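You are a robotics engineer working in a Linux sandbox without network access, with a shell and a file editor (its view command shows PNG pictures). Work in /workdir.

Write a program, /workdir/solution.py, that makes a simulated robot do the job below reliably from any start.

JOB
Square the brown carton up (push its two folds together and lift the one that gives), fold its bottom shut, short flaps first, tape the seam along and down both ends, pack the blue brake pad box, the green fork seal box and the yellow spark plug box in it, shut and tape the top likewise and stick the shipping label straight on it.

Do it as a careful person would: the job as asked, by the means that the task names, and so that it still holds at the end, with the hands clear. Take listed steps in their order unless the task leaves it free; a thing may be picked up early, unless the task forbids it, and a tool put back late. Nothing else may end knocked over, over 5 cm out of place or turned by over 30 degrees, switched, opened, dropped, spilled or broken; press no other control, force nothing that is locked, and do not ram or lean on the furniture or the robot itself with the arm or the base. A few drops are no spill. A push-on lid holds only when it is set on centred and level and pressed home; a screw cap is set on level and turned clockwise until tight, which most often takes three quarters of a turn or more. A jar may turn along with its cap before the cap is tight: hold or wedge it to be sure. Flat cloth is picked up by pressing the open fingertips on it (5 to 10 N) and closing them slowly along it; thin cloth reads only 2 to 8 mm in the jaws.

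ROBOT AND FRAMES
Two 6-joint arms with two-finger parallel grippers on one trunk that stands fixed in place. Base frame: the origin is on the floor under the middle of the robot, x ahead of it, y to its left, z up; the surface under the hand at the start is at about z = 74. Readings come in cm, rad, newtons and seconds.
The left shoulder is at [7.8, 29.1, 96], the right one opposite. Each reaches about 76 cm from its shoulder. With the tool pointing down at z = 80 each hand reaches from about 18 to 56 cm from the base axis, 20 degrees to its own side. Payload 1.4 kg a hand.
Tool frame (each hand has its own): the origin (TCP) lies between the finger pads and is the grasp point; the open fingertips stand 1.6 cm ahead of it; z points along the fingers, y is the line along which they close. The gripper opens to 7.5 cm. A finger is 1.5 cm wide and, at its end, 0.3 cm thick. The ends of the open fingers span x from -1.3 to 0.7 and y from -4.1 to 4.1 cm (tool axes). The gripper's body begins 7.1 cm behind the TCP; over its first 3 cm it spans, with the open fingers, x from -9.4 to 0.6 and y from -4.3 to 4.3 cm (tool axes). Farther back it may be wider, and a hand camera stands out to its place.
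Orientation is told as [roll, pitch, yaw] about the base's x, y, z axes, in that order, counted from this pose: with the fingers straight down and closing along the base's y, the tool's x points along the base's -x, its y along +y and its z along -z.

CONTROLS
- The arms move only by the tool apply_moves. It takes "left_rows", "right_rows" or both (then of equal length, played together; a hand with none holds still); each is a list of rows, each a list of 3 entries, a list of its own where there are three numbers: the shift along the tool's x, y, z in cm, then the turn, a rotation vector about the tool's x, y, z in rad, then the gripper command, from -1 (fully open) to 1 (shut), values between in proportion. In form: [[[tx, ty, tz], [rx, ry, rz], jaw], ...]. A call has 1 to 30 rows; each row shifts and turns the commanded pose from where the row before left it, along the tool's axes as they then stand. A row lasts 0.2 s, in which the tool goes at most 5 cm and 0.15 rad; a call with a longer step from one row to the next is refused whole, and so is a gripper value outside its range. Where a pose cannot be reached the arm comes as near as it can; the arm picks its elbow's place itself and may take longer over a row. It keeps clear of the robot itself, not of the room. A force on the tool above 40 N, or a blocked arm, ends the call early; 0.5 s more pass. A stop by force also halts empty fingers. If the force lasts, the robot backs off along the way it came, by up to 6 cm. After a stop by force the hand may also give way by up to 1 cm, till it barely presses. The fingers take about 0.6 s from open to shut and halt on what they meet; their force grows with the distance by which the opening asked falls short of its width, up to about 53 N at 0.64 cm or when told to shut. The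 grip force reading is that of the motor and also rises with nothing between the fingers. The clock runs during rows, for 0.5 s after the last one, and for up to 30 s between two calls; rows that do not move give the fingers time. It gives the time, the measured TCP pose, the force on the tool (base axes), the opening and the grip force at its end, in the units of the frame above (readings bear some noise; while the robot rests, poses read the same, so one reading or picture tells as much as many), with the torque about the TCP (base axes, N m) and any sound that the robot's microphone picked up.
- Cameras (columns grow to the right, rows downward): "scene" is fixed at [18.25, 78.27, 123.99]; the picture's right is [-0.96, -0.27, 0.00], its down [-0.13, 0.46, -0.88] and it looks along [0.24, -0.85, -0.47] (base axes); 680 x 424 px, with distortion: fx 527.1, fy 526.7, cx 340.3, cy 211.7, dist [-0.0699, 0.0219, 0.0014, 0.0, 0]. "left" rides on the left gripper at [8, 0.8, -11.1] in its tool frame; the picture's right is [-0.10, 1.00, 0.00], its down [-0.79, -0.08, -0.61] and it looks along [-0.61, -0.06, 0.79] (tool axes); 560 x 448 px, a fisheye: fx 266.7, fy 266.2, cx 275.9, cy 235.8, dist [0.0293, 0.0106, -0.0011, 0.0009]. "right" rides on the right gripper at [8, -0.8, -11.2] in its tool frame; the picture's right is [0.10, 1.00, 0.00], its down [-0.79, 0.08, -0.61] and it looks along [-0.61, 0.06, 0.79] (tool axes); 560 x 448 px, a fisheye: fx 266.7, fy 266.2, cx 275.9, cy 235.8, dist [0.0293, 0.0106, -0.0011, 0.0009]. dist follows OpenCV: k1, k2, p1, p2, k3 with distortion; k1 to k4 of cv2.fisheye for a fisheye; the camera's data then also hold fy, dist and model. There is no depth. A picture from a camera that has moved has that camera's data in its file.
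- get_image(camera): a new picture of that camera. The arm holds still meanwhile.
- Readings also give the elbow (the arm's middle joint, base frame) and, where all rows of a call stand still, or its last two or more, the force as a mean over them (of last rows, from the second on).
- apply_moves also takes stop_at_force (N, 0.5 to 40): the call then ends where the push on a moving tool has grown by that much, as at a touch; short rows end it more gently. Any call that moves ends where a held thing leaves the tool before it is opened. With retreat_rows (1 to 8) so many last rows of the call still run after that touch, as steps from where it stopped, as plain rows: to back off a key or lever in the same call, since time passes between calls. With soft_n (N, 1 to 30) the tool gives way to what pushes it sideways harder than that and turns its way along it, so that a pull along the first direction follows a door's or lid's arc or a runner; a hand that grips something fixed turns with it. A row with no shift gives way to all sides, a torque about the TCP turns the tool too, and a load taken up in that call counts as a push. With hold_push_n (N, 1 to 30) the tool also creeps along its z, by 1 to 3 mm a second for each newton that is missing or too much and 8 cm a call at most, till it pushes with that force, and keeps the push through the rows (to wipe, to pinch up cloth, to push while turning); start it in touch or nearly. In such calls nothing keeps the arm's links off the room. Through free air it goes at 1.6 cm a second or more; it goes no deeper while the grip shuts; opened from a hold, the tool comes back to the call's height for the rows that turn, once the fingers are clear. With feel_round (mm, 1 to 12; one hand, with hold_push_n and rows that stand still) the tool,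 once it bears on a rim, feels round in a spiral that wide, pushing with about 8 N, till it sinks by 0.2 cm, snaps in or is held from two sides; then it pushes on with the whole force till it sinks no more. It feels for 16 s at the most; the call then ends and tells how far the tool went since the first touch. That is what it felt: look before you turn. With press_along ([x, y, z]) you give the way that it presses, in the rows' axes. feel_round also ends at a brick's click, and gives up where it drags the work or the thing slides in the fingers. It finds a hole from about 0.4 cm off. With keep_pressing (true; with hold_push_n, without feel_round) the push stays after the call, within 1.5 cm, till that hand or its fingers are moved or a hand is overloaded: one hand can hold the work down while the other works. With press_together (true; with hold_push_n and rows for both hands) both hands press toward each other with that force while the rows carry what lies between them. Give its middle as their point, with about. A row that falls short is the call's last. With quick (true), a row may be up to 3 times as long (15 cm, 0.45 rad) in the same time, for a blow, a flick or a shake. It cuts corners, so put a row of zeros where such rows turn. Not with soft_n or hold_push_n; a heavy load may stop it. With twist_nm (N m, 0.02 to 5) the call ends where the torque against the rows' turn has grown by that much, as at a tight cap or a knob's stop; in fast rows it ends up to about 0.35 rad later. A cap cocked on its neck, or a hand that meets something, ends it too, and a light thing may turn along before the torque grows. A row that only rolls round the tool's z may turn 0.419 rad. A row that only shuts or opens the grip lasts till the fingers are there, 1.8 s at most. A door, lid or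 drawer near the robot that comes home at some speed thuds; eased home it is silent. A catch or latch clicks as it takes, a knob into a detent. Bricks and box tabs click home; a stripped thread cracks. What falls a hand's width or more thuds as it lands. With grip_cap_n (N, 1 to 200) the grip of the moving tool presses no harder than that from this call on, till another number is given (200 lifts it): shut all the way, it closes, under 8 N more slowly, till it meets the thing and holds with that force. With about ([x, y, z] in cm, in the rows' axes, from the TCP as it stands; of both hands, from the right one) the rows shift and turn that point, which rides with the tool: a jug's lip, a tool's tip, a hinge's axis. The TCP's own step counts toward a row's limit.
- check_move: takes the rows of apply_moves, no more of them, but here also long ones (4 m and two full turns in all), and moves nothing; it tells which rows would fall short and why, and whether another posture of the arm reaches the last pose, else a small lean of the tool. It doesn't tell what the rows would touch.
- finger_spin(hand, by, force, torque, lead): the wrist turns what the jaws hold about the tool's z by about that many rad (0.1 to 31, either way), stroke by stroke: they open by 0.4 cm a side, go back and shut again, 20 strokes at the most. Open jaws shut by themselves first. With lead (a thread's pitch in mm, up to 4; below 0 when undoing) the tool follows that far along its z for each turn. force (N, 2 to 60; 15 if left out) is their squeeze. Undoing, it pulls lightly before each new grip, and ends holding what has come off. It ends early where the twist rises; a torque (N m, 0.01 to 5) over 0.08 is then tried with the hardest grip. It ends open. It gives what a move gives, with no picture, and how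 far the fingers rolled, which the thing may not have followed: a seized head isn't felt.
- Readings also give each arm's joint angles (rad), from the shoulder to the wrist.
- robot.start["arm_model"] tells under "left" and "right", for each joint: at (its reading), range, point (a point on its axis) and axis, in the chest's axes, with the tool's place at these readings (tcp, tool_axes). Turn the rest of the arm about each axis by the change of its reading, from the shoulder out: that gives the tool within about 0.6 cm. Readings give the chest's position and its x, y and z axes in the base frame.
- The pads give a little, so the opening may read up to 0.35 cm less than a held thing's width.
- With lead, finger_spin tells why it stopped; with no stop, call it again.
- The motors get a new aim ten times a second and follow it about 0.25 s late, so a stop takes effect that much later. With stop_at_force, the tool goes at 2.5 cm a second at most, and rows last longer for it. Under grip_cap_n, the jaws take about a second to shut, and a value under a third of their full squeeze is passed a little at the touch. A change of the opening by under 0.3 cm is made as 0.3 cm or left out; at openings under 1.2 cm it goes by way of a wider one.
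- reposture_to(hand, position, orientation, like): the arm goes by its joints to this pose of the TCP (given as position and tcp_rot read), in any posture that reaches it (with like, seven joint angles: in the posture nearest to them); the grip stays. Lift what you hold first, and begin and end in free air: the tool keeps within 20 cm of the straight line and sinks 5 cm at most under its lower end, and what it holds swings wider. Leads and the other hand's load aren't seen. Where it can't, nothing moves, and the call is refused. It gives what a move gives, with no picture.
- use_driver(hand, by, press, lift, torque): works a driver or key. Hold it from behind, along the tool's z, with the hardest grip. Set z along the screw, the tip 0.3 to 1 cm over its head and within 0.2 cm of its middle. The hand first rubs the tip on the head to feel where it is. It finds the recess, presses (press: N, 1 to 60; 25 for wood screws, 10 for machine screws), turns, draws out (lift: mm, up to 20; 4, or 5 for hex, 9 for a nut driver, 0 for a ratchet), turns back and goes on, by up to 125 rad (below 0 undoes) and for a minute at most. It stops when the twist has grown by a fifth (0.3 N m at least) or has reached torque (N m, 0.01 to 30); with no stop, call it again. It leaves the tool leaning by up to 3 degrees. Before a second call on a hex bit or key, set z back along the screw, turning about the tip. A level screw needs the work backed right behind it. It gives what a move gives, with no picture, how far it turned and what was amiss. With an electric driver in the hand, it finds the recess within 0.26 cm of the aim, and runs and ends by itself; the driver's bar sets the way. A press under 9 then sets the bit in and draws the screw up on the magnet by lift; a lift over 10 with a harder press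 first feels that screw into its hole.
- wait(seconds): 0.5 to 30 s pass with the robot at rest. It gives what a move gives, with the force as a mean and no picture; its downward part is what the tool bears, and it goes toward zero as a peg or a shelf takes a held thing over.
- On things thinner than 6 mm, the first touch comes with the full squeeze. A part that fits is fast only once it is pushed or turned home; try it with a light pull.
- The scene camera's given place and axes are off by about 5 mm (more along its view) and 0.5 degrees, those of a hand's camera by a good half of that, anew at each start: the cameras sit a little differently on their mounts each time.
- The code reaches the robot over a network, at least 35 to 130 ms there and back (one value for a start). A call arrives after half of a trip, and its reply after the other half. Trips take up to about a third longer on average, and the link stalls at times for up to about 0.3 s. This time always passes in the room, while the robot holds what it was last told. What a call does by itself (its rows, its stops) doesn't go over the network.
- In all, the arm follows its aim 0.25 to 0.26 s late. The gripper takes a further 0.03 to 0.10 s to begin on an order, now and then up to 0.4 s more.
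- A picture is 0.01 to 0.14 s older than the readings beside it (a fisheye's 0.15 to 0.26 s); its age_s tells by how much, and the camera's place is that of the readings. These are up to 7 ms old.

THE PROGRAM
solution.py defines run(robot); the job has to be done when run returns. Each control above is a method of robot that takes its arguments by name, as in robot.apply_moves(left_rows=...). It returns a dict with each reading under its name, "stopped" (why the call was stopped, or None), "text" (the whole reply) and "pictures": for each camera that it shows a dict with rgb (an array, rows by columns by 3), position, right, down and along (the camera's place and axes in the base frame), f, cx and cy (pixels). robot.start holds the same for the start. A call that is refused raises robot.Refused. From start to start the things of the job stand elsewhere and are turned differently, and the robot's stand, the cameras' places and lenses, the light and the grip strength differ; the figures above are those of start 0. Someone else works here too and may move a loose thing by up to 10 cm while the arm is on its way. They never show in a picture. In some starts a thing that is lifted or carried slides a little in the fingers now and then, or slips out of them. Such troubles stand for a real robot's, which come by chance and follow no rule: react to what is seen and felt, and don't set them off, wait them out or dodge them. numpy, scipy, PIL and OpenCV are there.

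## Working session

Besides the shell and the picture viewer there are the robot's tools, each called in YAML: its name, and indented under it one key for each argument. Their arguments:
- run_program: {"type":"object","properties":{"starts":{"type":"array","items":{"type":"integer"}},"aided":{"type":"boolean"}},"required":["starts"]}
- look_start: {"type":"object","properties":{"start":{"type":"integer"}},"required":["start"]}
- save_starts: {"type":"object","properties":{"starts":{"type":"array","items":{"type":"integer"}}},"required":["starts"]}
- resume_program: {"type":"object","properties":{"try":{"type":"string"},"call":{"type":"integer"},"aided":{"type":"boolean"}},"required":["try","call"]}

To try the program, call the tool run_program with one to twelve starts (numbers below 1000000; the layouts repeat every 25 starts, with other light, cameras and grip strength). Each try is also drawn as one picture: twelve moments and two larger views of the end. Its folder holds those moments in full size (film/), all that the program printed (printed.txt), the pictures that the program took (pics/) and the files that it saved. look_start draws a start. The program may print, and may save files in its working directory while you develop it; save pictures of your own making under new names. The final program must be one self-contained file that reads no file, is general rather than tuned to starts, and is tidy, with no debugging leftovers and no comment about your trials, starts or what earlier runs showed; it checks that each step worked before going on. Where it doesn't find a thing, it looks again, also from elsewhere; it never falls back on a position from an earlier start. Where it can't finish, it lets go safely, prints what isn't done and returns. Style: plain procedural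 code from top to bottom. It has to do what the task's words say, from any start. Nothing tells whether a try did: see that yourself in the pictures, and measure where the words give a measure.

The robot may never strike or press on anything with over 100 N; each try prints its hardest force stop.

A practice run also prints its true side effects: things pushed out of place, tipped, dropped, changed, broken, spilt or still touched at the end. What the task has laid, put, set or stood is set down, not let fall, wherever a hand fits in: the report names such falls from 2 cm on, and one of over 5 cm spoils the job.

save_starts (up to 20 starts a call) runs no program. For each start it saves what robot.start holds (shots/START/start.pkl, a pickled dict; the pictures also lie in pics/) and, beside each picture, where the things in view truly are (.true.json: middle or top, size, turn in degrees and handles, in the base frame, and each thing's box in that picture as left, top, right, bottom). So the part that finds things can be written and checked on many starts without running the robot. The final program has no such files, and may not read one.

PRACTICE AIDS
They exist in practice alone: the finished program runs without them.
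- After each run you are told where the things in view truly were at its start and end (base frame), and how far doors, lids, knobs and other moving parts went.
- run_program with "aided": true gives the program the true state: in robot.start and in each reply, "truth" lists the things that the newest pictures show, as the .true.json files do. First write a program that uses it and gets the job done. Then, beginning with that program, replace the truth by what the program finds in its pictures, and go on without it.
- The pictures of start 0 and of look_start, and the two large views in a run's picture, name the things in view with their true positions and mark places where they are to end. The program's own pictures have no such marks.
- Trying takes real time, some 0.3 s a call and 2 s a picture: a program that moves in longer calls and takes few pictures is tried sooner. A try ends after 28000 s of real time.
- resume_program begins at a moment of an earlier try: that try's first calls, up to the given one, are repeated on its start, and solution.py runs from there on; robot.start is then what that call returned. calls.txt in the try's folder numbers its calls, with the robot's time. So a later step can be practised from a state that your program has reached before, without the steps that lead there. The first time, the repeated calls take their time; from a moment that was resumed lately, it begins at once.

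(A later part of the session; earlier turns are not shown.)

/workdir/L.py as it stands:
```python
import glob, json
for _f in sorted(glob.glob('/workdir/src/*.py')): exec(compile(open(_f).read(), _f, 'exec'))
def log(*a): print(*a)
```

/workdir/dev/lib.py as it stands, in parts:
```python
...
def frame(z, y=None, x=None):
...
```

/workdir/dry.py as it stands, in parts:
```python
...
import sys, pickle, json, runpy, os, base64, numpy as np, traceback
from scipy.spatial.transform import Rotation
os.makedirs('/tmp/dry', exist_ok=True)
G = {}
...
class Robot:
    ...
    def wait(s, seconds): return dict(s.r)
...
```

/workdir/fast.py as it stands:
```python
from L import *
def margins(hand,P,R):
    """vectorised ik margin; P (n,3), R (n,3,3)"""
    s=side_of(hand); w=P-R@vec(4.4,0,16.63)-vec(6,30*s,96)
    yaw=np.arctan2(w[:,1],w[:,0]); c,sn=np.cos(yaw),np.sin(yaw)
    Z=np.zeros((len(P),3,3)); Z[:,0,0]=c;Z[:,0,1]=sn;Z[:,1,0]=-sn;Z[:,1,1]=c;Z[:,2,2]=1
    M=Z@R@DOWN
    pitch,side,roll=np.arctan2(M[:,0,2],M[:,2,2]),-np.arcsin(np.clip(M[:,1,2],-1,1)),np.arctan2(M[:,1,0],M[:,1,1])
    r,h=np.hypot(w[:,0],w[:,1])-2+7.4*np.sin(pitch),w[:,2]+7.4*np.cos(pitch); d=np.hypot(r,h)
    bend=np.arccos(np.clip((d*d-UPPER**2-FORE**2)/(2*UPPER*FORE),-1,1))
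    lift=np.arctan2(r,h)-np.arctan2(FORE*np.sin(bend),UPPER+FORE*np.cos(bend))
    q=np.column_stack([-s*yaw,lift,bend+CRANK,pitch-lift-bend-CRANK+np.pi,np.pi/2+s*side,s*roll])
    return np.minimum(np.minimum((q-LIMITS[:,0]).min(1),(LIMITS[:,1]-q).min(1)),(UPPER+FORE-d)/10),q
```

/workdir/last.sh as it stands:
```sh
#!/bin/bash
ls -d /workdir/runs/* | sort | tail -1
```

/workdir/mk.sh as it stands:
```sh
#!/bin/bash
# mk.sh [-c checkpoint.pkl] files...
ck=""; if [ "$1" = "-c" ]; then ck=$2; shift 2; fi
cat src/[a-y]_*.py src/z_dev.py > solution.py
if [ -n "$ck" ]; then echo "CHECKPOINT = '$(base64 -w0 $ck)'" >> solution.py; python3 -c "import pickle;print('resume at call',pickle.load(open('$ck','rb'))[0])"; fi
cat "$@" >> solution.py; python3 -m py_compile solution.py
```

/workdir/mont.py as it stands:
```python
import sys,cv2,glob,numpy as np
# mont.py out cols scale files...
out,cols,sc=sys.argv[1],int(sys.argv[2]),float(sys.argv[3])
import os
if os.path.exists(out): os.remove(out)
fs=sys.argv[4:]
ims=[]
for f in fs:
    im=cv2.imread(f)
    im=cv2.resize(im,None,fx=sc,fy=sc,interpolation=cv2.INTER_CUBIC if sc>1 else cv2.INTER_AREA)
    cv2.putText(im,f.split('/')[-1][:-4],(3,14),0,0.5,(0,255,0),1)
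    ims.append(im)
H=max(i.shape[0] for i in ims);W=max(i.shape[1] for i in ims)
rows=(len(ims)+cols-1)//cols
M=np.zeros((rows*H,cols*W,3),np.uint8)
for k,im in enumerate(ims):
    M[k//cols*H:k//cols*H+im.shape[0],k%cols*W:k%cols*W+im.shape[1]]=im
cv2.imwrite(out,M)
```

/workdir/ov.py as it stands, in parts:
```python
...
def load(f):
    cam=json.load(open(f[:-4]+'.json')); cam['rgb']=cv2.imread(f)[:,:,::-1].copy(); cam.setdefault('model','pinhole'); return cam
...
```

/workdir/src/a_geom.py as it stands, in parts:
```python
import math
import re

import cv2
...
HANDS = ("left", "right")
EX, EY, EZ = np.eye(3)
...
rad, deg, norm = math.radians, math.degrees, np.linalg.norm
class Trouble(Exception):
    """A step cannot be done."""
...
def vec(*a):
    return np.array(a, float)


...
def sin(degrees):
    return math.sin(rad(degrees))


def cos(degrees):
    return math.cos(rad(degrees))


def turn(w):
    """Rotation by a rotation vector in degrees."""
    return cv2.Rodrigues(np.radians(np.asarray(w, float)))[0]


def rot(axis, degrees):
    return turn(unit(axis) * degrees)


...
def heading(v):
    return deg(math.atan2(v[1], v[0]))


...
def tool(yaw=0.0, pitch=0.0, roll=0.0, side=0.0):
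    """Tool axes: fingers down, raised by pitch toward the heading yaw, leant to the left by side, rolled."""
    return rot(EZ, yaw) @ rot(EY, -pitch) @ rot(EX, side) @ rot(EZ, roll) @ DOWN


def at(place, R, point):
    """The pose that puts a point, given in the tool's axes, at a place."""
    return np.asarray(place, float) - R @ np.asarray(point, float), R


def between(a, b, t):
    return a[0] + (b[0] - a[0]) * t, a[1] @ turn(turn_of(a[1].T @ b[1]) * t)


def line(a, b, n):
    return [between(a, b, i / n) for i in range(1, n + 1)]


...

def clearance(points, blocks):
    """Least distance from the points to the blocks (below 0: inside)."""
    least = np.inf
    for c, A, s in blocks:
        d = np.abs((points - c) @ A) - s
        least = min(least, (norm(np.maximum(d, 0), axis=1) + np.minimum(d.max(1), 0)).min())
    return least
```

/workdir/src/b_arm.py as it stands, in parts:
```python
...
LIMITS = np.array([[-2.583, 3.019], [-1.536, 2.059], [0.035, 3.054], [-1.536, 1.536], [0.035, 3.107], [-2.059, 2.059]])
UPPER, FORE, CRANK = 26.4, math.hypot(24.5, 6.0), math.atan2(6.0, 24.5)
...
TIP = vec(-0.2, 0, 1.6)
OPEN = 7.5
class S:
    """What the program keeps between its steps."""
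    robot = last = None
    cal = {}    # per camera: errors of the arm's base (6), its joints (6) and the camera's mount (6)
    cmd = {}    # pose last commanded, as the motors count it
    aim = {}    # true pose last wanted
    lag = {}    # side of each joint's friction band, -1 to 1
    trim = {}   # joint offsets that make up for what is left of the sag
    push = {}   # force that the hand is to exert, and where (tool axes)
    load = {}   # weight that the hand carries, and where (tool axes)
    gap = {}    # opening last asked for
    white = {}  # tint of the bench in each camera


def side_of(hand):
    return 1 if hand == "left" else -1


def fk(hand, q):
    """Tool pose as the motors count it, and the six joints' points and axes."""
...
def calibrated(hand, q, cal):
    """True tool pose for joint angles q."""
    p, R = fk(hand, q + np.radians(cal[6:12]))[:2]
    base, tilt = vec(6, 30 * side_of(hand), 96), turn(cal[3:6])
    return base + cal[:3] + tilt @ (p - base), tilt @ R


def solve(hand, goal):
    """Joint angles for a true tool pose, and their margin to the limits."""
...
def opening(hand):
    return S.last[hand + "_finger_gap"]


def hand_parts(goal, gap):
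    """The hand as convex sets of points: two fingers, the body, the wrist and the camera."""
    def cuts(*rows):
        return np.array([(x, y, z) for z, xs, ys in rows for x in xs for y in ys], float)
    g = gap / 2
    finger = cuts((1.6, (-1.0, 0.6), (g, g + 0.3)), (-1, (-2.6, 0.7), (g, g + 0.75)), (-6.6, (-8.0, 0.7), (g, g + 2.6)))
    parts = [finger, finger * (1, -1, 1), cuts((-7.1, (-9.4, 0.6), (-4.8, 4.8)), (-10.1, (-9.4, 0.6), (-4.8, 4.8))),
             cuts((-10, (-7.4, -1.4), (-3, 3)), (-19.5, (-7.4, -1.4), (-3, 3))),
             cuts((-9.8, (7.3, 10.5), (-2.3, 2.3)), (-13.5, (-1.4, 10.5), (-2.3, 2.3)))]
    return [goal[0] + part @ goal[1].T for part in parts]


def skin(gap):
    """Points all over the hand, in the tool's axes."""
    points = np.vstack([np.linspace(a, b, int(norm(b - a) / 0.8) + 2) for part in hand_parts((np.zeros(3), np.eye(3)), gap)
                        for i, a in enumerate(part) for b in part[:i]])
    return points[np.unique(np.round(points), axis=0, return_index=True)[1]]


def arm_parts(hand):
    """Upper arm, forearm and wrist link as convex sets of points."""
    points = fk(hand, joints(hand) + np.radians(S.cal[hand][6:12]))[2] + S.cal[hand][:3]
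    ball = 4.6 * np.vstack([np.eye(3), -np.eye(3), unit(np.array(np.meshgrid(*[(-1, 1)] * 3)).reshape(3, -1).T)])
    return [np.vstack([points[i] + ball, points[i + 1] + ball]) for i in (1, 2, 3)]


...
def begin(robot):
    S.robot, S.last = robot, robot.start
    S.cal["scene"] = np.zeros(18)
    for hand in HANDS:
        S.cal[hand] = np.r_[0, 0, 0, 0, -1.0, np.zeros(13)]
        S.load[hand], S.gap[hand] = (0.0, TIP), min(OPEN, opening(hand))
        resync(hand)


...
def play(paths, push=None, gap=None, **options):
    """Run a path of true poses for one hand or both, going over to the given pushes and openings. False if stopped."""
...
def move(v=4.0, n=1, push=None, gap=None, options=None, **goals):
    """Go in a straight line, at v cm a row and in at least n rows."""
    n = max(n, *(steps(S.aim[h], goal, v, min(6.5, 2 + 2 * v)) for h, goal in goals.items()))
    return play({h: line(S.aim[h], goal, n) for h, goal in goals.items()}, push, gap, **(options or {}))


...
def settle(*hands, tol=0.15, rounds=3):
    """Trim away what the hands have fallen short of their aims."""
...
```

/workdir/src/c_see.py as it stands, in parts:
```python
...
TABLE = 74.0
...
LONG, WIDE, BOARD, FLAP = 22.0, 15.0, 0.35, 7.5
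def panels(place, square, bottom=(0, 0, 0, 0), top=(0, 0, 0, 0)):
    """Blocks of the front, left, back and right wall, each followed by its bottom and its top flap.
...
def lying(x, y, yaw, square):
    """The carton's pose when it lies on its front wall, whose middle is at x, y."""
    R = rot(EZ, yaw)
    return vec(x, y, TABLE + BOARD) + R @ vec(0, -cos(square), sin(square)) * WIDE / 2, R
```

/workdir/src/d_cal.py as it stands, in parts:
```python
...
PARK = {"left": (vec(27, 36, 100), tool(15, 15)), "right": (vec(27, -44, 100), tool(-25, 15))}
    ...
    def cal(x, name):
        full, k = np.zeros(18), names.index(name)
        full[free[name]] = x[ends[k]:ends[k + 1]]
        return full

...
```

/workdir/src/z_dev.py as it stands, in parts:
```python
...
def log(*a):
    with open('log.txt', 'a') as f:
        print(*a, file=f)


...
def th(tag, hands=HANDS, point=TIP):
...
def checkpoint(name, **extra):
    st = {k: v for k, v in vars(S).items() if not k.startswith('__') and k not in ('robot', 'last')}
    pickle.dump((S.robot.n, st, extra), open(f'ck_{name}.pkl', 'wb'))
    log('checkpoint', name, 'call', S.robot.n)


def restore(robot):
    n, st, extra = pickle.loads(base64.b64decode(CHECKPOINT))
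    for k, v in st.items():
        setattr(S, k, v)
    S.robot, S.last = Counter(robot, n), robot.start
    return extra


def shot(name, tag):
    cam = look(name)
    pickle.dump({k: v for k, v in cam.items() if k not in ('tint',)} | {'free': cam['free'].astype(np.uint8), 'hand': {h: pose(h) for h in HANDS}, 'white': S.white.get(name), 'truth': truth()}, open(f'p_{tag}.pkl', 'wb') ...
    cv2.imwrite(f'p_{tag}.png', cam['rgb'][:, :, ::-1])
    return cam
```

```bash
cd /workdir; python3 - <<'E'
s=open('src/a_geom.py').read()
s=s.replace("import math\nimport re\n","import functools\nimport math\nimport re\n").replace("from scipy.spatial.transform import Rotation\n","from scipy.spatial.distance import cdist\nfrom scipy.spatial.transform import Rotation\n")
i=s.index('def clearance(')
s=s[:i]+'''def clearance(points, blocks):
    """Distance from each point to the nearest block (below 0: inside)."""
    c, A, s = (np.array(part) for part in zip(*blocks))
    d = np.abs((points - c[:, None]) @ A) - s[:, None]
    return (np.sqrt((np.maximum(d, 0) ** 2).sum(2)) + np.minimum(d.max(2), 0)).min(0)


def within(frame, *point):
    return frame[0] + frame[1] @ vec(*point)


def shifted(goal, by):
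    return goal[0] + by, goal[1]


def block(x, y, z):
    """The upright block between these bounds."""
    bounds = np.array([x, y, z], float)
    return bounds.mean(1), np.eye(3), (bounds[:, 1] - bounds[:, 0]) / 2
'''
open('src/a_geom.py','w').write(s)
s=open('src/b_arm.py').read()
i,j=s.index('def skin('),s.index('def arm_parts(')
s=s[:i]+s[j:]
s=s.replace("    white = {}  # tint","    held = {}   # points of what the hand carries (tool axes)\n    room = {}   # blocks of each thing to keep clear of\n    white = {}  # tint")
s=s.replace("S.load[hand], S.gap[hand] = (0.0, TIP), min(OPEN, opening(hand))","S.load[hand], S.held[hand], S.gap[hand] = (0.0, TIP), np.zeros((0, 3)), min(OPEN, opening(hand))")
open('src/b_arm.py','w').write(s)
E
cat > src/bb_plan.py <<'E'


# ---------------------------------------------------------------- planning

ROBOT = [block((-15, 13), (-40, 40), (60, 89)), block((-8, 5), (-5, 5), (89, 170))]


def filled(parts, step):
    """Points all through convex sets of points."""
    points = np.vstack([np.linspace(a, b, int(norm(b - a) / 0.7) + 2) for part in parts for i, a in enumerate(part) for b in part[:i]])
    return points[np.unique(np.round(points / step), axis=0, return_index=True)[1]]


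@functools.lru_cache(None)
def skin(gap):
    """Points all over the hand, in the tool's axes."""
    parts = hand_parts((np.zeros(3), np.eye(3)), gap)
    return np.vstack([filled(parts[:2], 1.3), filled(parts[2:], 2.0), *parts])


def figure(hand, goal, gap=None):
    """Points of the hand, its load and the arm; the thickness at each; the room wanted round each; the margin to the joints' limits."""
    q, margin = solve(hand, goal)
    knees = fk(hand, q)[2]
    own = np.vstack([skin(round(S.gap[hand] if gap is None else gap, 1)), S.held[hand]])
    arm = np.vstack([np.linspace(knees[i], knees[i + 1], n) for i, n in ((1, 7), (2, 7), (3, 3))])
    wanted = np.r_[np.clip((1.6 - own[:, 2]) / 7, 0.25, 1.5), np.full(len(arm), 2.0)]
    wanted[len(own) - len(S.held[hand]):len(own)] = 1.0
    return np.vstack([goal[0] + own @ goal[1].T, arm]), np.r_[np.zeros(len(own)), np.full(len(arm), 4.0)], wanted, margin


def other(hand):
    return HANDS[hand == "left"]


def surroundings(*but):
    return ROBOT + [b for name, blocks in S.room.items() if name not in but for b in blocks]


def ease(hand, goal, blocks, gap=None, beside=None, touching=False):
    """How freely the arm stands at a pose: 1 or more is ample, below 0 it is out of reach or hits something."""
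    points, thick, wanted, margin = figure(hand, goal, gap)
    if margin < 0.03:
        return (margin - 0.03) * 10 - 1
    keep = wanted > 0.25 if touching else wanted > 0
    points, thick, wanted = points[keep], thick[keep], wanted[keep]
    near = [b for b in blocks if norm(b[0] - goal[0]) < norm(b[2]) + 45]
    free = min(((clearance(points, near) - thick) / wanted).min(), (margin - 0.03) / 0.22)
    if beside is not None:
        gaps = cdist(points[::2], beside[0][::2]) - thick[::2, None] - beside[1][::2]
        free = min(free, gaps.min() / 2.5)
    return free


def choose(judge, middle, spread, what, least=0.0):
    """The numbers near middle for which the worst of the eases that judge yields is best."""
    middle, spread, rng = np.array(middle, float), np.array(spread, float), np.random.default_rng(0)
    best, worth, worst = middle, -np.inf, None
    for k in range(420):
        x = middle if k == 0 else middle + spread * rng.normal(size=len(middle)) if k < 200 else \
            best + spread * rng.normal(size=len(middle)) * 0.45 * 0.99 ** (k - 200)
        cost, low = 0.12 * np.mean(((x - middle) / spread) ** 2), 1.0
        for value in judge(x) if low - cost > worth else ():
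            low = min(low, value)
            if low - cost <= worth:
                break
        if low - cost > worth:
            best, worth, worst = x, low - cost, low
    log("chose", what, best.round(), round(float(worst), 2))
    if worst < least:
        raise Trouble(f"there is no room to {what}")
    return best


def travel(hand, goal, gap=None):
    """Go through free air to a pose, round whatever stands in the way."""
    blocks, beside = surroundings(), figure(other(hand), S.aim[other(hand)])
    gaps = {S.gap[hand], S.gap[hand] if gap is None else gap}
    q0, q1 = solve(hand, S.aim[hand])[0], solve(hand, goal)[0]
    free = lambda q: min(ease(hand, calibrated(hand, q, S.cal[hand]), blocks, g, beside) for g in gaps)
    e0, e1 = free(q0), free(q1)

    def clear(a, b):
        n = int(np.abs(b - a).max() / 0.06) + 2
        for t in sorted(np.arange(1, n) / n, key=lambda t: (t * 7.3) % 1):
            q = a + (b - a) * t
            if free(q) < min(1.2, e0 - 0.05 + 3 * np.abs(q - q0).max(), e1 - 0.05 + 3 * np.abs(q - q1).max()):
                return False
        return True

    rng, trees = np.random.default_rng(0), ([[q0]], [[q1]])
    way = [q0, q1] if clear(q0, q1) else None
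    for k in range(1500 * (way is None)):
        mine, theirs = trees[k % 2], trees[1 - k % 2]
        branch = mine[rng.integers(len(mine))]
        q = branch[-1] + rng.normal(size=6) * vec(0.2, 0.3, 0.25, 0.3, 0.3, 0.5) * rng.uniform(0.3, 1.6)
        if np.all((q > LIMITS[:, 0] + 0.1) & (q < LIMITS[:, 1] - 0.1)) and q[2] > CRANK + 0.3 and free(q) > 1.2 and clear(branch[-1], q):
            mine.append(branch + [q])
            near = min(theirs, key=lambda b: norm(b[-1] - q))
            if clear(q, near[-1]):
                way = (mine[-1] + near[::-1])[::1 - 2 * (k % 2)]
                break
    if way is None:
        raise Trouble(f"the {hand} hand finds no free way")
    i = 1
    while i < len(way) - 1:
        i += 1 if not clear(way[i - 1], way[i + 1]) else 0 * len(way.pop(i))
    path = [calibrated(hand, q, S.cal[hand]) for a, b in zip(way, way[1:])
            for q in np.linspace(a, b, int(np.abs(b - a).max() / 0.075) + 3)[1:]]
    return play({hand: path + [goal]}, gap=None if gap is None else {hand: gap})


def fingertips(place, normal, R, gap=0.0):
    """The pose in which the fingertips touch a face at a place."""
    corners = np.array([(x, y * (gap / 2 + 0.3), 0) for x in (-0.8, 0.8) for y in (-1, 1)]) @ R.T
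    return at(place - normal * (corners @ normal).min(), R, TIP)
E
cat > src/e_carton.py <<'E'


# ---------------------------------------------------------------- handling the carton

def standing(x, y, yaw, height):
    """The carton's pose with its x up, its length along the heading yaw and its middle this far over the bench."""
    along = vec(cos(yaw), sin(yaw), 0)
    return vec(x, y, TABLE + height), np.column_stack([EZ, along, np.cross(EZ, along)])


def carry(start, end, shape, force=8.0, grip=6.0):
    """Clamp the carton's end walls between the hands' open fingertips, and take it from one pose to another."""
    def lifted(t):
        place = between(start, end, t)
        low = min(c[2] - np.abs(A[2]) @ s for c, A, s in panels(place, *shape))
        return shifted(place, EZ * (TABLE + 1.0 * (0 < t < 1) - low))

    places = [start, shifted(start, EZ)] + [lifted(t) for t in np.linspace(0, 1, 21)[1:-1]] + [shifted(end, EZ), end]
    share = np.r_[0, np.linspace(0, 1, 21), 1]

    def pose_at(hand, x, k, off=0.0):
        s, t = side_of(hand), share[k]
        facing = np.column_stack([-EZ, s * EX, -s * EY])
        R = places[k][1] @ facing @ rot(EZ, x[0]) @ rot(EY, x[1] + (x[2] - x[1]) * t + x[3] * t * (1 - t))
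        return fingertips(within(places[k], 0, s * (LONG / 2 + BOARD + off), 0), s * places[k][1][:, 1], R, grip)

    routes, fixed = {}, surroundings("carton")
    for hand in HANDS:
        def judge(x):
            for k, off in ((-1, 3), (0, 3), (-1, 0), (0, 0), (11, 0), (5, 0), (17, 0)):
                yield ease(hand, pose_at(hand, x, k, off), fixed + panels(places[k], *shape), grip, touching=True)
        x = choose(judge, (0, 0, 0, 0), (110, 25, 25, 25), "turn the carton")
        routes[hand] = functools.partial(pose_at, hand, x)
    squeeze = lambda k, f: {h: -f * side_of(h) * places[k][1][:, 1] + 0.5 * EZ * (k not in (0, -1)) for h in HANDS}
    for hand in HANDS:
        travel(hand, routes[hand](0, 3), grip)
    move(v=1, **{h: routes[h](0, 0.6) for h in HANDS})
    settle(*HANDS)
    move(v=0.3, n=4, **{h: routes[h](0) for h in HANDS}, push=squeeze(0, force)); th('clamp')
    play({h: line(routes[h](0), routes[h](1), 2) + [routes[h](k) for k in range(2, 22)] for h in HANDS}, squeeze(-2, force)); th('turned')
    move(v=0.3, **{h: routes[h](-1) for h in HANDS}, push=squeeze(-1, force)); th('down')
    move(n=4, **{h: routes[h](-1, 0.4) for h in HANDS}, push=squeeze(-1, 0))
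    move(v=1, **{h: routes[h](-1, 3) for h in HANDS}); th('free')
    S.room["carton"] = panels(end, *shape)
E
cat > dev/room1.py <<'E'

def room1():
    B = lambda c, yaw, size: (vec(*c) + (-0.2, -0.5, 0), rot(EZ, yaw), vec(*size) / 2)
    S.room.update(table=[block((30, 100), (-80, 40), (60, TABLE))], card=[block((72, 90), (-45, 20), (74, 97))],
                  tray=[B((45.4, 17.8, 75.6), -99, (24, 16, 3.2))], feeder=[B((62.5, 13, 77.7), -90, (12, 14, 7.5))], gun=[B((53.5, -53.1, 76.9), -22, (30.7, 12.5, 5.8))])
    for h in HANDS: S.held.setdefault(h, np.zeros((0, 3)))
E
cat > dev/e12.py <<'E'

def run(robot):
    restore(robot); room1()
    pl = lying(49.1, -12.1, -1, 88); shape = (88, (0,) * 4, (0,) * 4)
    S.room['carton'] = panels(pl, *shape)
    end = (vec(42, -17, TABLE + 12.6), rot(EZ, 20) @ rot(EY, 90))
    carry(pl, end, shape)
    for h in HANDS: travel(h, PARK[h], OPEN)
    checkpoint('stand')
    for c in S.cal: shot(c, c)
    th('end')
E
./mk.sh -c ck_sq_1.pkl dev/room1.py dev/e12.py; time python3 dry.py 1; grep chose /tmp/dry/log.txt
```

```text
resume at call 91
1 FAIL NameError("name 'surroundings' is not defined") [(799, 'carry(pl, end, shape)'), (706, 'routes, fixed = {}, surroundings("carton")'), (706, 'routes, fixed = {}, surroundings("carton")')]grep: log.txt: No such file or directory

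real	0m0.281s
user	0m0.390s
sys	0m0.052s
grep: /tmp/dry/log.txt: No such file or directory
```

```bash
cd /workdir; mv src/bb_plan.py src/c_plan.py; ./mk.sh -c ck_sq_1.pkl dev/room1.py dev/e12.py; time python3 dry.py 1; grep chose /tmp/dry/log.txt
```

```text
resume at call 91
1 FAIL Trouble('there is no room to turn the carton') [(915, 'carry(pl, end, shape)'), (827, 'x = choose(judge, (0, 0, 0, 0), (110, 25, 25, 25), "turn the carton")'), (437, 'raise Trouble(f"there is no room to {what}")')]
chose turn the carton [32. 36. 12. 19.] 1.0
chose turn the carton [ 91. -40. -54.  33.] -3.0
real	0m0.883s
user	0m1.055s
sys	0m0.033s
```

```bash
cd /workdir; cat > r7.py <<'E'
from fast import *
for h in HANDS: S.cal[h]=np.zeros(18)
def g(hand,place,roll,tilt,off=0):
    s=side_of(hand); R=place[1]@np.column_stack([-EZ,s*EX,-s*EY])@rot(EZ,roll)@rot(EY,tilt)
    return fingertips(within(place,0,s*(11.35+off),0),s*place[1][:,1],R,6)
for name,pl in (('lying49',lying(49,-12,0,90)),('lying42',lying(42,-17,0,90)),('mid',(vec(42,-17,89.5),rot(EY,45))),('st0',(vec(42,-17,86.6),rot(EY,90))),('st20',(vec(42,-17,86.6),rot(EZ,20)@rot(EY,90)))):
    for roll in (-90,-45,0,45,90,135,180,225):
        print(name,roll,' '.join(f"{solve('right',g('right',pl,roll,t,3))[1]:5.2f}" for t in (-40,-20,0,20,40)),end=' | ' if roll%180!=45 else '\n')
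E
python3 r7.py
```

```text
lying49 -90 -1.13 -1.11 -0.74 -0.42 -0.45 | lying49 -45 -1.56 -1.44 -0.83 -0.65  0.15 | lying49 0 -2.02 -1.77 -1.17 -0.21  0.20 | lying49 45 -1.15 -1.85 -1.16 -0.82 -0.71
lying49 90 -0.13 -0.91 -1.11 -1.13 -1.38 | lying49 135  0.47  0.23 -1.06 -1.44 -1.57 | lying49 180  0.33 -0.08 -1.02 -1.72 -2.02 | lying49 225 -0.68 -0.76 -0.86 -1.58 -1.25
lying42 -90 -1.11 -0.89 -0.52 -0.27 -0.65 | lying42 -45 -1.48 -1.20 -0.60 -0.95 -0.30 | lying42 0 -1.69 -1.30 -1.08 -0.46 -0.03 | lying42 45 -1.63 -1.27 -0.91 -0.82 -0.76
lying42 90 -0.28 -0.62 -1.09 -1.11 -1.13 | lying42 135  0.44  0.11 -1.03 -1.32 -1.47 | lying42 180  0.32 -0.07 -0.72 -1.48 -1.81 | lying42 225 -0.49 -0.46 -0.56 -0.96 -1.72
mid -90 -1.61 -1.16 -0.72 -0.95 -0.30 | mid -45 -1.54 -1.29 -1.08 -0.46 -0.03 | mid 0 -1.63 -1.29 -0.97 -0.96 -0.91 | mid 45 -0.09 -0.70 -1.03 -1.25 -1.25
mid 90  0.44 -0.04 -0.91 -1.45 -1.59 | mid 135  0.11 -0.21 -0.73 -1.25 -1.55 | mid 180 -0.64 -0.56 -0.62 -0.97 -1.75 | mid 225 -1.24 -0.91 -0.62 -0.40 -0.41
st0 -90 -1.56 -1.28 -1.08 -0.46 -0.03 | st0 -45 -1.62 -1.27 -0.94 -0.88 -0.85 | st0 0 -0.17 -0.66 -1.02 -1.20 -1.20 | st0 45  0.44  0.02 -0.91 -1.40 -1.55
st0 90  0.20 -0.15 -0.71 -1.29 -1.62 | st0 135 -0.57 -0.51 -0.59 -0.96 -1.75 | st0 180 -1.19 -0.89 -0.58 -0.34 -0.53 | st0 225 -1.56 -1.15 -0.67 -0.95 -0.30
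st20 -90 -1.86 -1.60 -1.27 -0.92 -0.36 | st20 -45 -1.94 -1.59 -1.26 -1.05 -0.91 | st20 0 -0.90 -1.19 -1.21 -1.22 -1.38 | st20 45  0.16 -0.80 -1.16 -1.38 -1.52
st20 90 -0.54 -0.80 -1.13 -1.48 -1.78 | st20 135 -0.86 -0.97 -1.14 -1.44 -1.51 | st20 180 -1.21 -1.20 -1.19 -0.77 -0.49 | st20 225 -1.56 -1.44 -1.25 -0.66 -0.89
```

```bash
cd /workdir; python3 - <<'E'
s=open('src/c_plan.py').read()
i=s.index('def fingertips(')
s=s[:i]+'''def foremost(normal, R, gap=0.0):
    """The point of the fingertips that first meets a face (tool axes)."""
    corners = TIP + np.array([(x, y * (gap / 2 + 0.3), 0) for x in (-0.8, 0.8) for y in (-1, 1)])
    heights = corners @ R.T @ normal
    weights = np.exp((heights.min() - heights) / 0.15)
    return weights @ corners / weights.sum()


def fingertips(place, normal, R, gap=0.0):
    """The pose in which the fingertips touch a face at a place."""
    return at(place, R, foremost(normal, R, gap))
'''
open('src/c_plan.py','w').write(s)
s=open('src/b_arm.py').read()
s=s.replace("    g = gap / 2\n","    g, w = gap / 2, 5.9 - 0.15 * gap\n").replace("cuts((-7.1, (-9.4, 0.6), (-4.8, 4.8)), (-10.1, (-9.4, 0.6), (-4.8, 4.8)))","cuts((-7.1, (-9.4, 0.6), (-w, w)), (-10.1, (-9.4, 0.6), (-w, w)))")
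open('src/b_arm.py','w').write(s)
s=open('src/e_carton.py').read()
i=s.index('def carry(')
s=s[:i]+'''def tip_over(start, end, shape, force=8.0):
    """Clamp the carton's end walls between the hands and take it from one pose to another, a quarter turn about its length.
    It is clamped over its middle as it is to stand, so that its own weight turns it the same way as the hands do."""
    up = end[1].T @ EZ
    pivot = up * (3.3 if abs(up[0]) > 0.5 else 5.0)

    def lifted(t):
        place = between(start, end, t)
        low = min(c[2] - np.abs(A[2]) @ s for c, A, s in panels(place, *shape))
        return shifted(place, EZ * (TABLE + 1.0 - low))

    places = [start] + [lifted(t) for t in np.linspace(0, 1, 21)] + [end]
    share = np.r_[0, np.linspace(0, 1, 21), 1]

    def normal(hand, k):
        return places[k][1][:, 1] * side_of(hand) * np.sign(start[1][1, 1])

    def pose_at(hand, x, k, off=0.0):
        s, n = side_of(hand), normal(hand, k)
        R = tool(heading(s * n) - 90, x[0] + (x[1] - x[0]) * share[k], x[2], -s * x[3])
        return fingertips(within(places[k], *pivot) + n * (LONG / 2 + BOARD + off), n, R, OPEN)

    routes, fixed = {}, surroundings("carton")
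    for hand in HANDS:
        def judge(x):
            yield (x[0] - x[1]) / 60
            for k, off in ((-1, 3), (0, 3), (-1, 0), (0, 0), (11, 0), (5, 0), (17, 0)):
                yield ease(hand, pose_at(hand, x, k, off), fixed + panels(places[k], *shape), OPEN, touching=True)
        routes[hand] = functools.partial(pose_at, hand, choose(judge, (70, -10, 0, 25), (15, 20, 15, 10), "turn the carton"))
    squeeze = lambda k, f: {h: -f * normal(h, k) + 0.5 * EZ * (k not in (0, -1)) for h in HANDS}
    for hand in HANDS:
        travel(hand, routes[hand](0, 3), OPEN)
        S.push[hand] = (np.zeros(3), foremost(normal(hand, 0), S.aim[hand][1], OPEN))
    move(v=1, **{h: routes[h](0, 0.6) for h in HANDS})
    settle(*HANDS)
    move(v=0.3, n=4, **{h: routes[h](0) for h in HANDS}, push=squeeze(0, force)); th('clamp')
    play({h: line(routes[h](0), routes[h](1), 2) + [routes[h](k) for k in range(2, 12)] for h in HANDS}, squeeze(11, force)); th('half')
    play({h: [routes[h](k) for k in range(12, 22)] for h in HANDS}, squeeze(-2, force)); th('turned')
    move(v=0.3, **{h: routes[h](-1) for h in HANDS}, push=squeeze(-1, force)); th('down')
    move(n=4, **{h: routes[h](-1, 0.4) for h in HANDS}, push=squeeze(-1, 0))
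    move(v=1, **{h: routes[h](-1, 3) for h in HANDS}); th('free')
    S.room["carton"] = panels(end, *shape)
'''
open('src/e_carton.py','w').write(s)
E
sed -i 's/carry(pl/tip_over(pl/' dev/e12.py; ./mk.sh -c ck_sq_1.pkl dev/room1.py dev/e12.py; time python3 dry.py 1; grep chose /tmp/dry/log.txt
```

```text
resume at call 91
1 dry ok 12 calls 34 s
chose turn the carton [61. -9.  4. 27.] 1.0
chose turn the carton [ 65.  14. -20.  23.] 0.85
real	0m1.611s
user	0m1.779s
sys	0m0.032s
```

resume_program:
  try: "036_start1"
  call: 91
  aided: true

```text
start 1: the program ran to its end; ended at 222 s after 17 calls; force stops 0; side effects: none; picture: runs/041_start1/film.png
truly, at the start (base frame, cm): brown carton middle [48.0, -12.0, 74.2], turned -90.0 degrees; blue brake pad box middle [46.6, 25.2, 75.8], turned -9.0 degrees; brown carton inside top [43.5, -12.0, 81.8], turned -90.0 degrees; green fork seal box middle [43.9, 10.5, 75.7], turned -10.0 degrees; yellow spark plug box middle [45.8, 17.7, 75.7], turned -8.0 degrees; shipping label middle [59.9, 13.0, 81.5], turned -90.0 degrees; brown carton left bottom flap middle [39.5, -8.5, 74.8], turned to 0.0 degrees (shut 90.0, open 0.0); brown carton front bottom flap middle [39.1, -12.0, 74.2], turned to 0.0 degrees (shut 90.0, open 0.0); brown carton left wall middle [48.0, -8.5, 74.8], turned to 2.0 degrees (shut 90.0, open 0.0); brown carton back bottom flap middle [39.1, -27.0, 75.1], turned to 0.0 degrees (shut 90.0, open 0.0); brown carton right bottom flap middle [39.5, -30.5, 74.4], turned to -0.0 degrees (shut 90.0, open 0.0); brown carton back wall middle [48.0, -27.0, 75.1], turned to 178.0 degrees (shut 90.0, open 0.0); brown carton left top flap middle [56.5, -8.5, 74.8], turned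 to 0.0 degrees (shut 90.0, open 0.0); brown carton front top flap middle [56.9, -12.0, 74.2], turned to 0.0 degrees (shut 90.0, open 0.0); brown carton right wall middle [48.0, -30.5, 74.4], turned to 2.0 degrees (shut 90.0, open 0.0); brown carton back top flap middle [56.9, -27.0, 75.1], turned to 0.0 degrees (shut 90.0, open 0.0)
truly, at the end (base frame, cm): brown carton middle [34.4, -18.3, 86.6], turned -67.0 degrees; blue brake pad box middle [46.6, 25.2, 75.8], turned -9.0 degrees; green fork seal box middle [43.9, 10.5, 75.7], turned -10.0 degrees; yellow spark plug box middle [45.8, 17.7, 75.7], turned -8.0 degrees; shipping label middle [59.9, 13.0, 81.5], turned -90.0 degrees; brown carton right bottom flap middle [46.1, -26.5, 95.1], turned to -0.0 degrees (shut 90.0, open 0.0); brown carton front bottom flap middle [34.5, -18.3, 95.5], turned to 1.3 degrees (shut 90.0, open 0.0); brown carton right wall middle [46.1, -26.5, 86.6], turned to 82.8 degrees (shut 90.0, open 0.0); brown carton right top flap middle [46.1, -26.5, 78.2], turned to -0.0 degrees (shut 90.0, open 0.0); brown carton front top flap middle [34.5, -18.3, 77.8], turned to 1.0 degrees (shut 90.0, open 0.0); brown carton back bottom flap middle [49.2, -14.1, 95.5], turned to 0.0 degrees (shut 90.0, open 0.0); orange spares tray middle [45.4, 17.8, 74.7], turned -99.0 degrees; red tape gun middle [53.4, -53.3, 76.9], turned -21.0 degrees; brown carton back wall middle [49.2, -14.1, 86.6], turned to 97.2 degrees (shut 90.0, open 0.0); brown carton left bottom flap middle [37.5, -5.9, 95.1], turned to 0.0 degrees (shut 90.0, open 0.0); brown carton left wall middle [37.5, -5.9, 86.6], turned to 82.8 degrees (shut 90.0, open 0.0)
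truly, parts that move: brown carton left bottom flap turns from 90 (shut) to 0 (open) degrees: 0 at the start, 0 to 0 on the way, 0 at the end; brown carton front bottom flap turns from 90 (shut) to 0 (open) degrees: 0 at the start, 0 to 1.3 on the way, 1.3 at the end; brown carton left wall turns from 90 (shut) to 0 (open) degrees: 2 at the start, 2 to 87.8 on the way, 82.8 at the end; brown carton back bottom flap turns from 90 (shut) to 0 (open) degrees: 0 at the start, 0 to 0 on the way, 0 at the end; brown carton right bottom flap turns from 90 (shut) to 0 (open) degrees: -0 at the start, -0 to -0 on the way, -0 at the end; brown carton back wall turns from 90 (shut) to 0 (open) degrees: 178 at the start, 92.2 to 178 on the way, 97.2 at the end; brown carton left top flap turns from 90 (shut) to 0 (open) degrees: 0 at the start, 0 to 1.3 on the way, 1.3 at the end; brown carton front top flap turns from 90 (shut) to 0 (open) degrees: 0 at the start, 0 to 1.1 on the way, 1 at the end
```

```bash
cd /workdir; d=$(./last.sh); cat $d/log.txt; cp $d/ck_stand.pkl ck_stand_1.pkl; python3 mont.py v/a.png 3 0.75 $d/film/{06,07,08}*.png $d/p_{scene,left,right}.png
```

```text
chose turn the carton [61. -9.  4. 27.] 1.0
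chose turn the carton [ 65.  14. -20.  23.] 0.85
clamp  #98 [49.5, -11.3, 74.2] -91.0 0 fb=1 lt=1 lw=88 L[47.5  2.5 81. ] e[-0.1 -0.2  0.1] F[-2 11  3] g7.2 R[ 46.7 -27.1  80.6] e[0.  0.3 0. ] F[ 0 -8  2] g7.4
half   #99 [39.4, -15.6, 85.6] -78.0 57 fb=1 lt=1 lw=86 L[41.7 -0.4 90.4] e[ 0.3 -0.3  0.4] F[-5 10 -1] g7.2 R[ 46.8 -29.5  92.2] e[0.6 0.2 0.4] F[-1 -7  1] g7.4
turned #100 [34.6, -18.5, 87.6] -67.0 92 fb=1 bt=-1 lt=1 lw=85 L[36.4 -2.9 88.9] e[-0.2  0.2 -0.2] F[-6  9 -1] g7.2 R[ 47.1 -30.5  89.3] e[0.2 0.8 0.1] F[-2 -6 -2] g7.4
down   #101 [34.4, -18.2, 86.6] -67.0 90 fb=1 ft=1 lt=1 lw=83 L[36.2 -3.1 88.5] e[-0.3 -0.1  0.5] F[-2  8  4] g7.2 R[ 46.9 -30.7  88.4] e[0.  0.6 0.2] F[ 4 -8  4] g7.4
free   #103 [34.4, -18.3, 86.6] -67.0 90 fb=1 ft=1 lt=1 lw=83 L[35.4 -0.2 88.1] e[-0.2  0.1  0. ] F[ 3 -2  0] g7.3 R[ 47.9 -33.8  88.2] e[-0.1  0.3  0. ] F[-5  2 -1] g7.5
checkpoint stand call 105
end    #108 [34.4, -18.3, 86.6] -67.0 90 fb=1 ft=1 rw=83 L[27.7 36.4 98.6] e[0.1 0.3 0.1] F[2 1 0] g7.3 R[ 27.7 -43.7  98.8] e[0.1 0.6 0.3] F[-2  2 -2] g7.5
```

View /workdir/v/a.png

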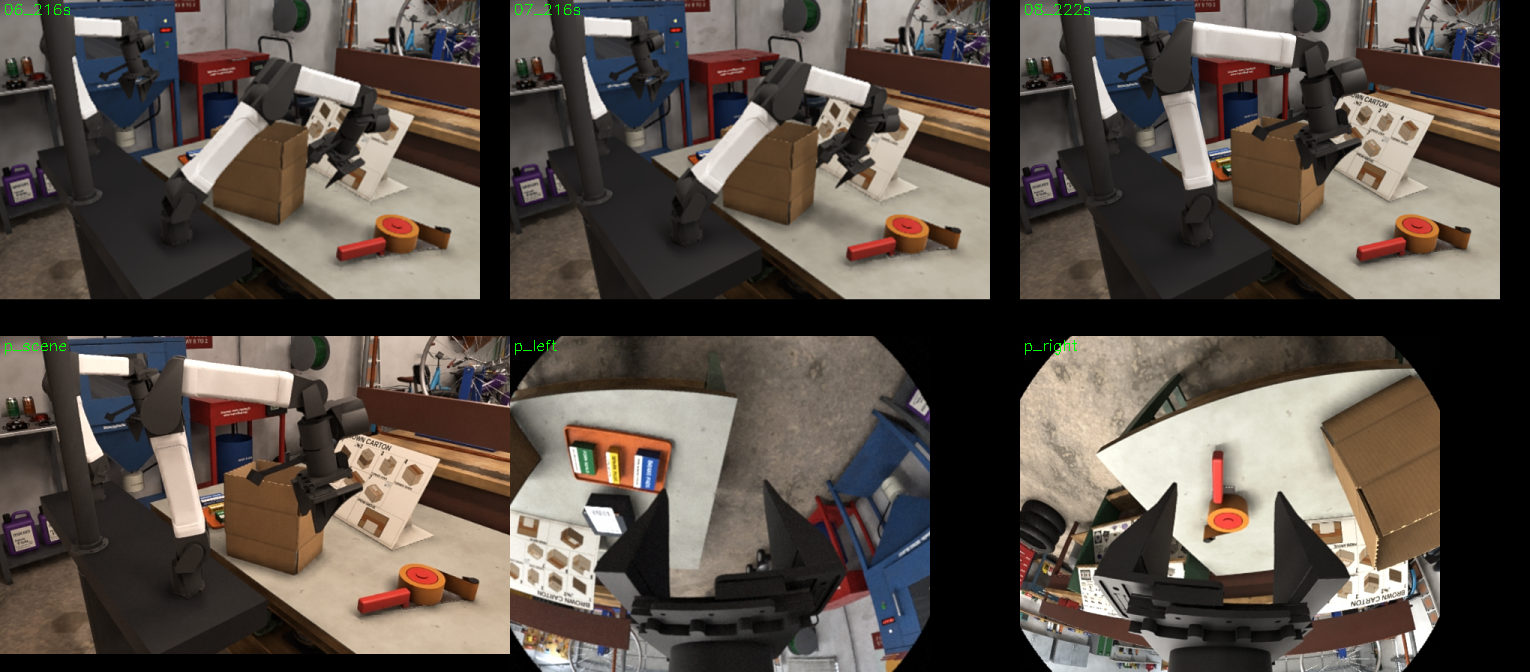

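```bash
cd /workdir; cat >> src/e_carton.py <<'E'


def leaning(x):
    """Tool axes from a tilt about x, a tilt about y and a heading."""
    return turn((x[0], x[1], 0)) @ tool(x[2])


def outward(hand, place, pitch):
    """The numbers for leaning that point a hand away from its shoulder."""
    yaw = heading(place - (6, 30 * side_of(hand), 0))
    return vec(pitch * sin(yaw), -pitch * cos(yaw), yaw)


def plan_both(judge, middles, spread, what):
    """Choose numbers for both hands; judge(hand, numbers, the other hand's numbers or None) yields eases."""
    chosen = {}
    for hand in HANDS * 2:
        chosen[hand] = choose(lambda x: judge(hand, x, chosen.get(other(hand))), middles[hand], spread, what, -9)
        if len(chosen) == 2 and min(min(judge(h, chosen[h], chosen[other(h)])) for h in HANDS) > 0.6:
            return chosen
    if min(min(judge(h, chosen[h], chosen[other(h)])) for h in HANDS) < -0.3:
        raise Trouble(f"there is no room to {what}")
    return chosen


def fold_pair(place, shape, flaps, limit, seconds, force):
    """Fold two facing upper flaps at once, one with each hand, hold them there to crease them, and let go."""
    square, lower, upper = shape

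    def blocks(angle):
        return panels(place, square, lower, [angle if k in flaps.values() else a for k, a in enumerate(upper)])

    def face(hand, angle, off=0.0):
        c, A, _ = blocks(angle)[3 * flaps[hand] + 2]
        return c + A @ vec(6.2 - FLAP / 2, 0, -BOARD / 2 - off), -A[:, 2]

    def pose_at(hand, x, angle, off=0.0):
        return fingertips(*face(hand, angle, off), leaning(x[:3] + (x[3:] - x[:3]) * min(1, angle / 100)))

    fixed = surroundings("carton")
    stages = [(a, off, fixed + blocks(a)) for a, off in ((0, 2), (limit, 0), (0, 0), (90, 0), (60, 0), (30, 0), (50, 3))]

    def judge(hand, x, y):
        for angle, off, near in stages:
            beside = None if y is None else figure(other(hand), pose_at(other(hand), y, angle, off), 0)
            yield ease(hand, pose_at(hand, x, angle, off), near, 0, beside, touching=True)

    x = plan_both(judge, {h: np.tile(outward(h, face(h, 0)[0], 35), 2) for h in HANDS}, (25, 25, 50) * 2, "fold the flaps")
    for hand in HANDS:
        travel(hand, pose_at(hand, x[hand], 0, 2), 0)
        S.push[hand] = (np.zeros(3), TIP)
    settle(*HANDS); th('ready')
    move(v=0.6, **{h: pose_at(h, x[h], 0) for h in HANDS})
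    stops = np.linspace(0, limit, 4)
    for a, b in zip(stops, stops[1:]):
        play({h: [pose_at(h, x[h], t) for t in np.linspace(a, b, 8)[1:]] for h in HANDS},
             {h: -force * min(1, b / 70) * face(h, b)[1] for h in HANDS}); th('a%d' % b)
    S.last = S.robot.wait(seconds=seconds); th('held')
    play({h: [pose_at(h, x[h], t) for t in np.linspace(limit, 50, 12)[1:]] + line(pose_at(h, x[h], 50), pose_at(h, x[h], 50, 3), 3) for h in HANDS},
         {h: np.zeros(3) for h in HANDS}); th('free')
E
cat > dev/e13.py <<'E'

def run(robot):
    restore(robot)
    pl = standing(41.6, -16.7, 112.7, 12.6); shape = (97, (0,) * 4, (0,) * 4)
    S.room['carton'] = panels(pl, *shape)
    fold_pair(pl, shape, dict(left=1, right=3), 135, 8, 3.0)
    shape = (92, (0,) * 4, (0, 90, 0, 90)); S.room['carton'] = panels(pl, *shape)
    checkpoint('short')
    shot('scene', 'a')
E
./mk.sh -c ck_stand_1.pkl dev/e13.py; time python3 dry.py 1; grep chose /tmp/dry/log.txt
```

```text
resume at call 105
1 dry ok 7 calls 20 s
chose fold the flaps [ -46.  -20.   -4.  -26.   -8. -102.] 0.28
chose fold the flaps [ -2.  -9. -46.  11. -39.   8.] 0.17
chose fold the flaps [ -46.  -20.   -4.  -26.   -8. -102.] 0.28
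chose fold the flaps [ -2.  -9. -46.  11. -39.   8.] 0.17
real	0m4.262s
user	0m4.388s
sys	0m0.048s
```

```bash
cd /workdir; cat > r8.py <<'E'
from L import *
import pickle,time
n,st,X=pickle.load(open('ck_stand_1.pkl','rb'))
for k,v in st.items(): setattr(S,k,v)
pl = standing(41.6, -16.7, 112.7, 12.6)
fixed=surroundings('carton')
def blocks(a): return panels(pl,90,(0,)*4,(0,a,0,a))
def pose_at(hand,x,a):
    c,A,_=blocks(a)[3*(1 if hand=='left' else 3)+2]
    return fingertips(c+A@vec(6.2-3.75,x[3],-0.175),-A[:,2],leaning(x))
for a in (135,90,45,0):
  B=fixed+blocks(a)
  for hand in HANDS:
    for seed in (-90,0,90):
        mid=np.r_[outward(hand,pl[0],15),0]+(0,0,seed,0)
        x=choose(lambda x:[ease(hand,pose_at(hand,x,a),B,0,None,True)],mid,(20,20,35,2),f'{a} {hand}',-9)
E
time python3 r8.py | paste - - -
```

```text
chose 135 left [ -27.    0. -121.    0.] 0.36	chose 135 left [-11. -25. -64.  -3.] 1.0	chose 135 left [ -1. -13.  26.   3.] 0.79
chose 135 right [  0. -22. -67.   4.] 1.0	chose 135 right [ 12. -13.  25.  -2.] 0.63	chose 135 right [-15. -21. 115.   2.] 0.99
chose 90 left [ -25.   -2. -125.   -1.] 1.0	chose 90 left [-23. -15. -43.   0.] 1.0	chose 90 left [-10. -14.  37.   0.] 1.0
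chose 90 right [  4.  -4. -68.   0.] 1.0	chose 90 right [  5. -14.  20.   0.] 1.0	chose 90 right [  3.  -5. 106.   1.] 1.0
chose 45 left [ -13.  -10. -143.   -0.] 1.0	chose 45 left [-18. -17. -55.   0.] 1.0	chose 45 left [-13. -11.  38.  -0.] 1.0
chose 45 right [  5. -14. -70.   0.] 1.0	chose 45 right [  5. -14.  20.   0.] 1.0	chose 45 right [  5. -14. 110.   0.] 1.0
chose 0 left [ -12.   -9. -143.    0.] 1.0	chose 0 left [-14. -12. -55.  -0.] 1.0	chose 0 left [-12.  -9.  37.   0.] 1.0
chose 0 right [  5. -14. -70.   0.] 1.0	chose 0 right [  5. -14.  20.   0.] 1.0	chose 0 right [  6. -14. 110.  -0.] 1.0
real	0m3.050s
user	0m3.207s
sys	0m0.032s
```

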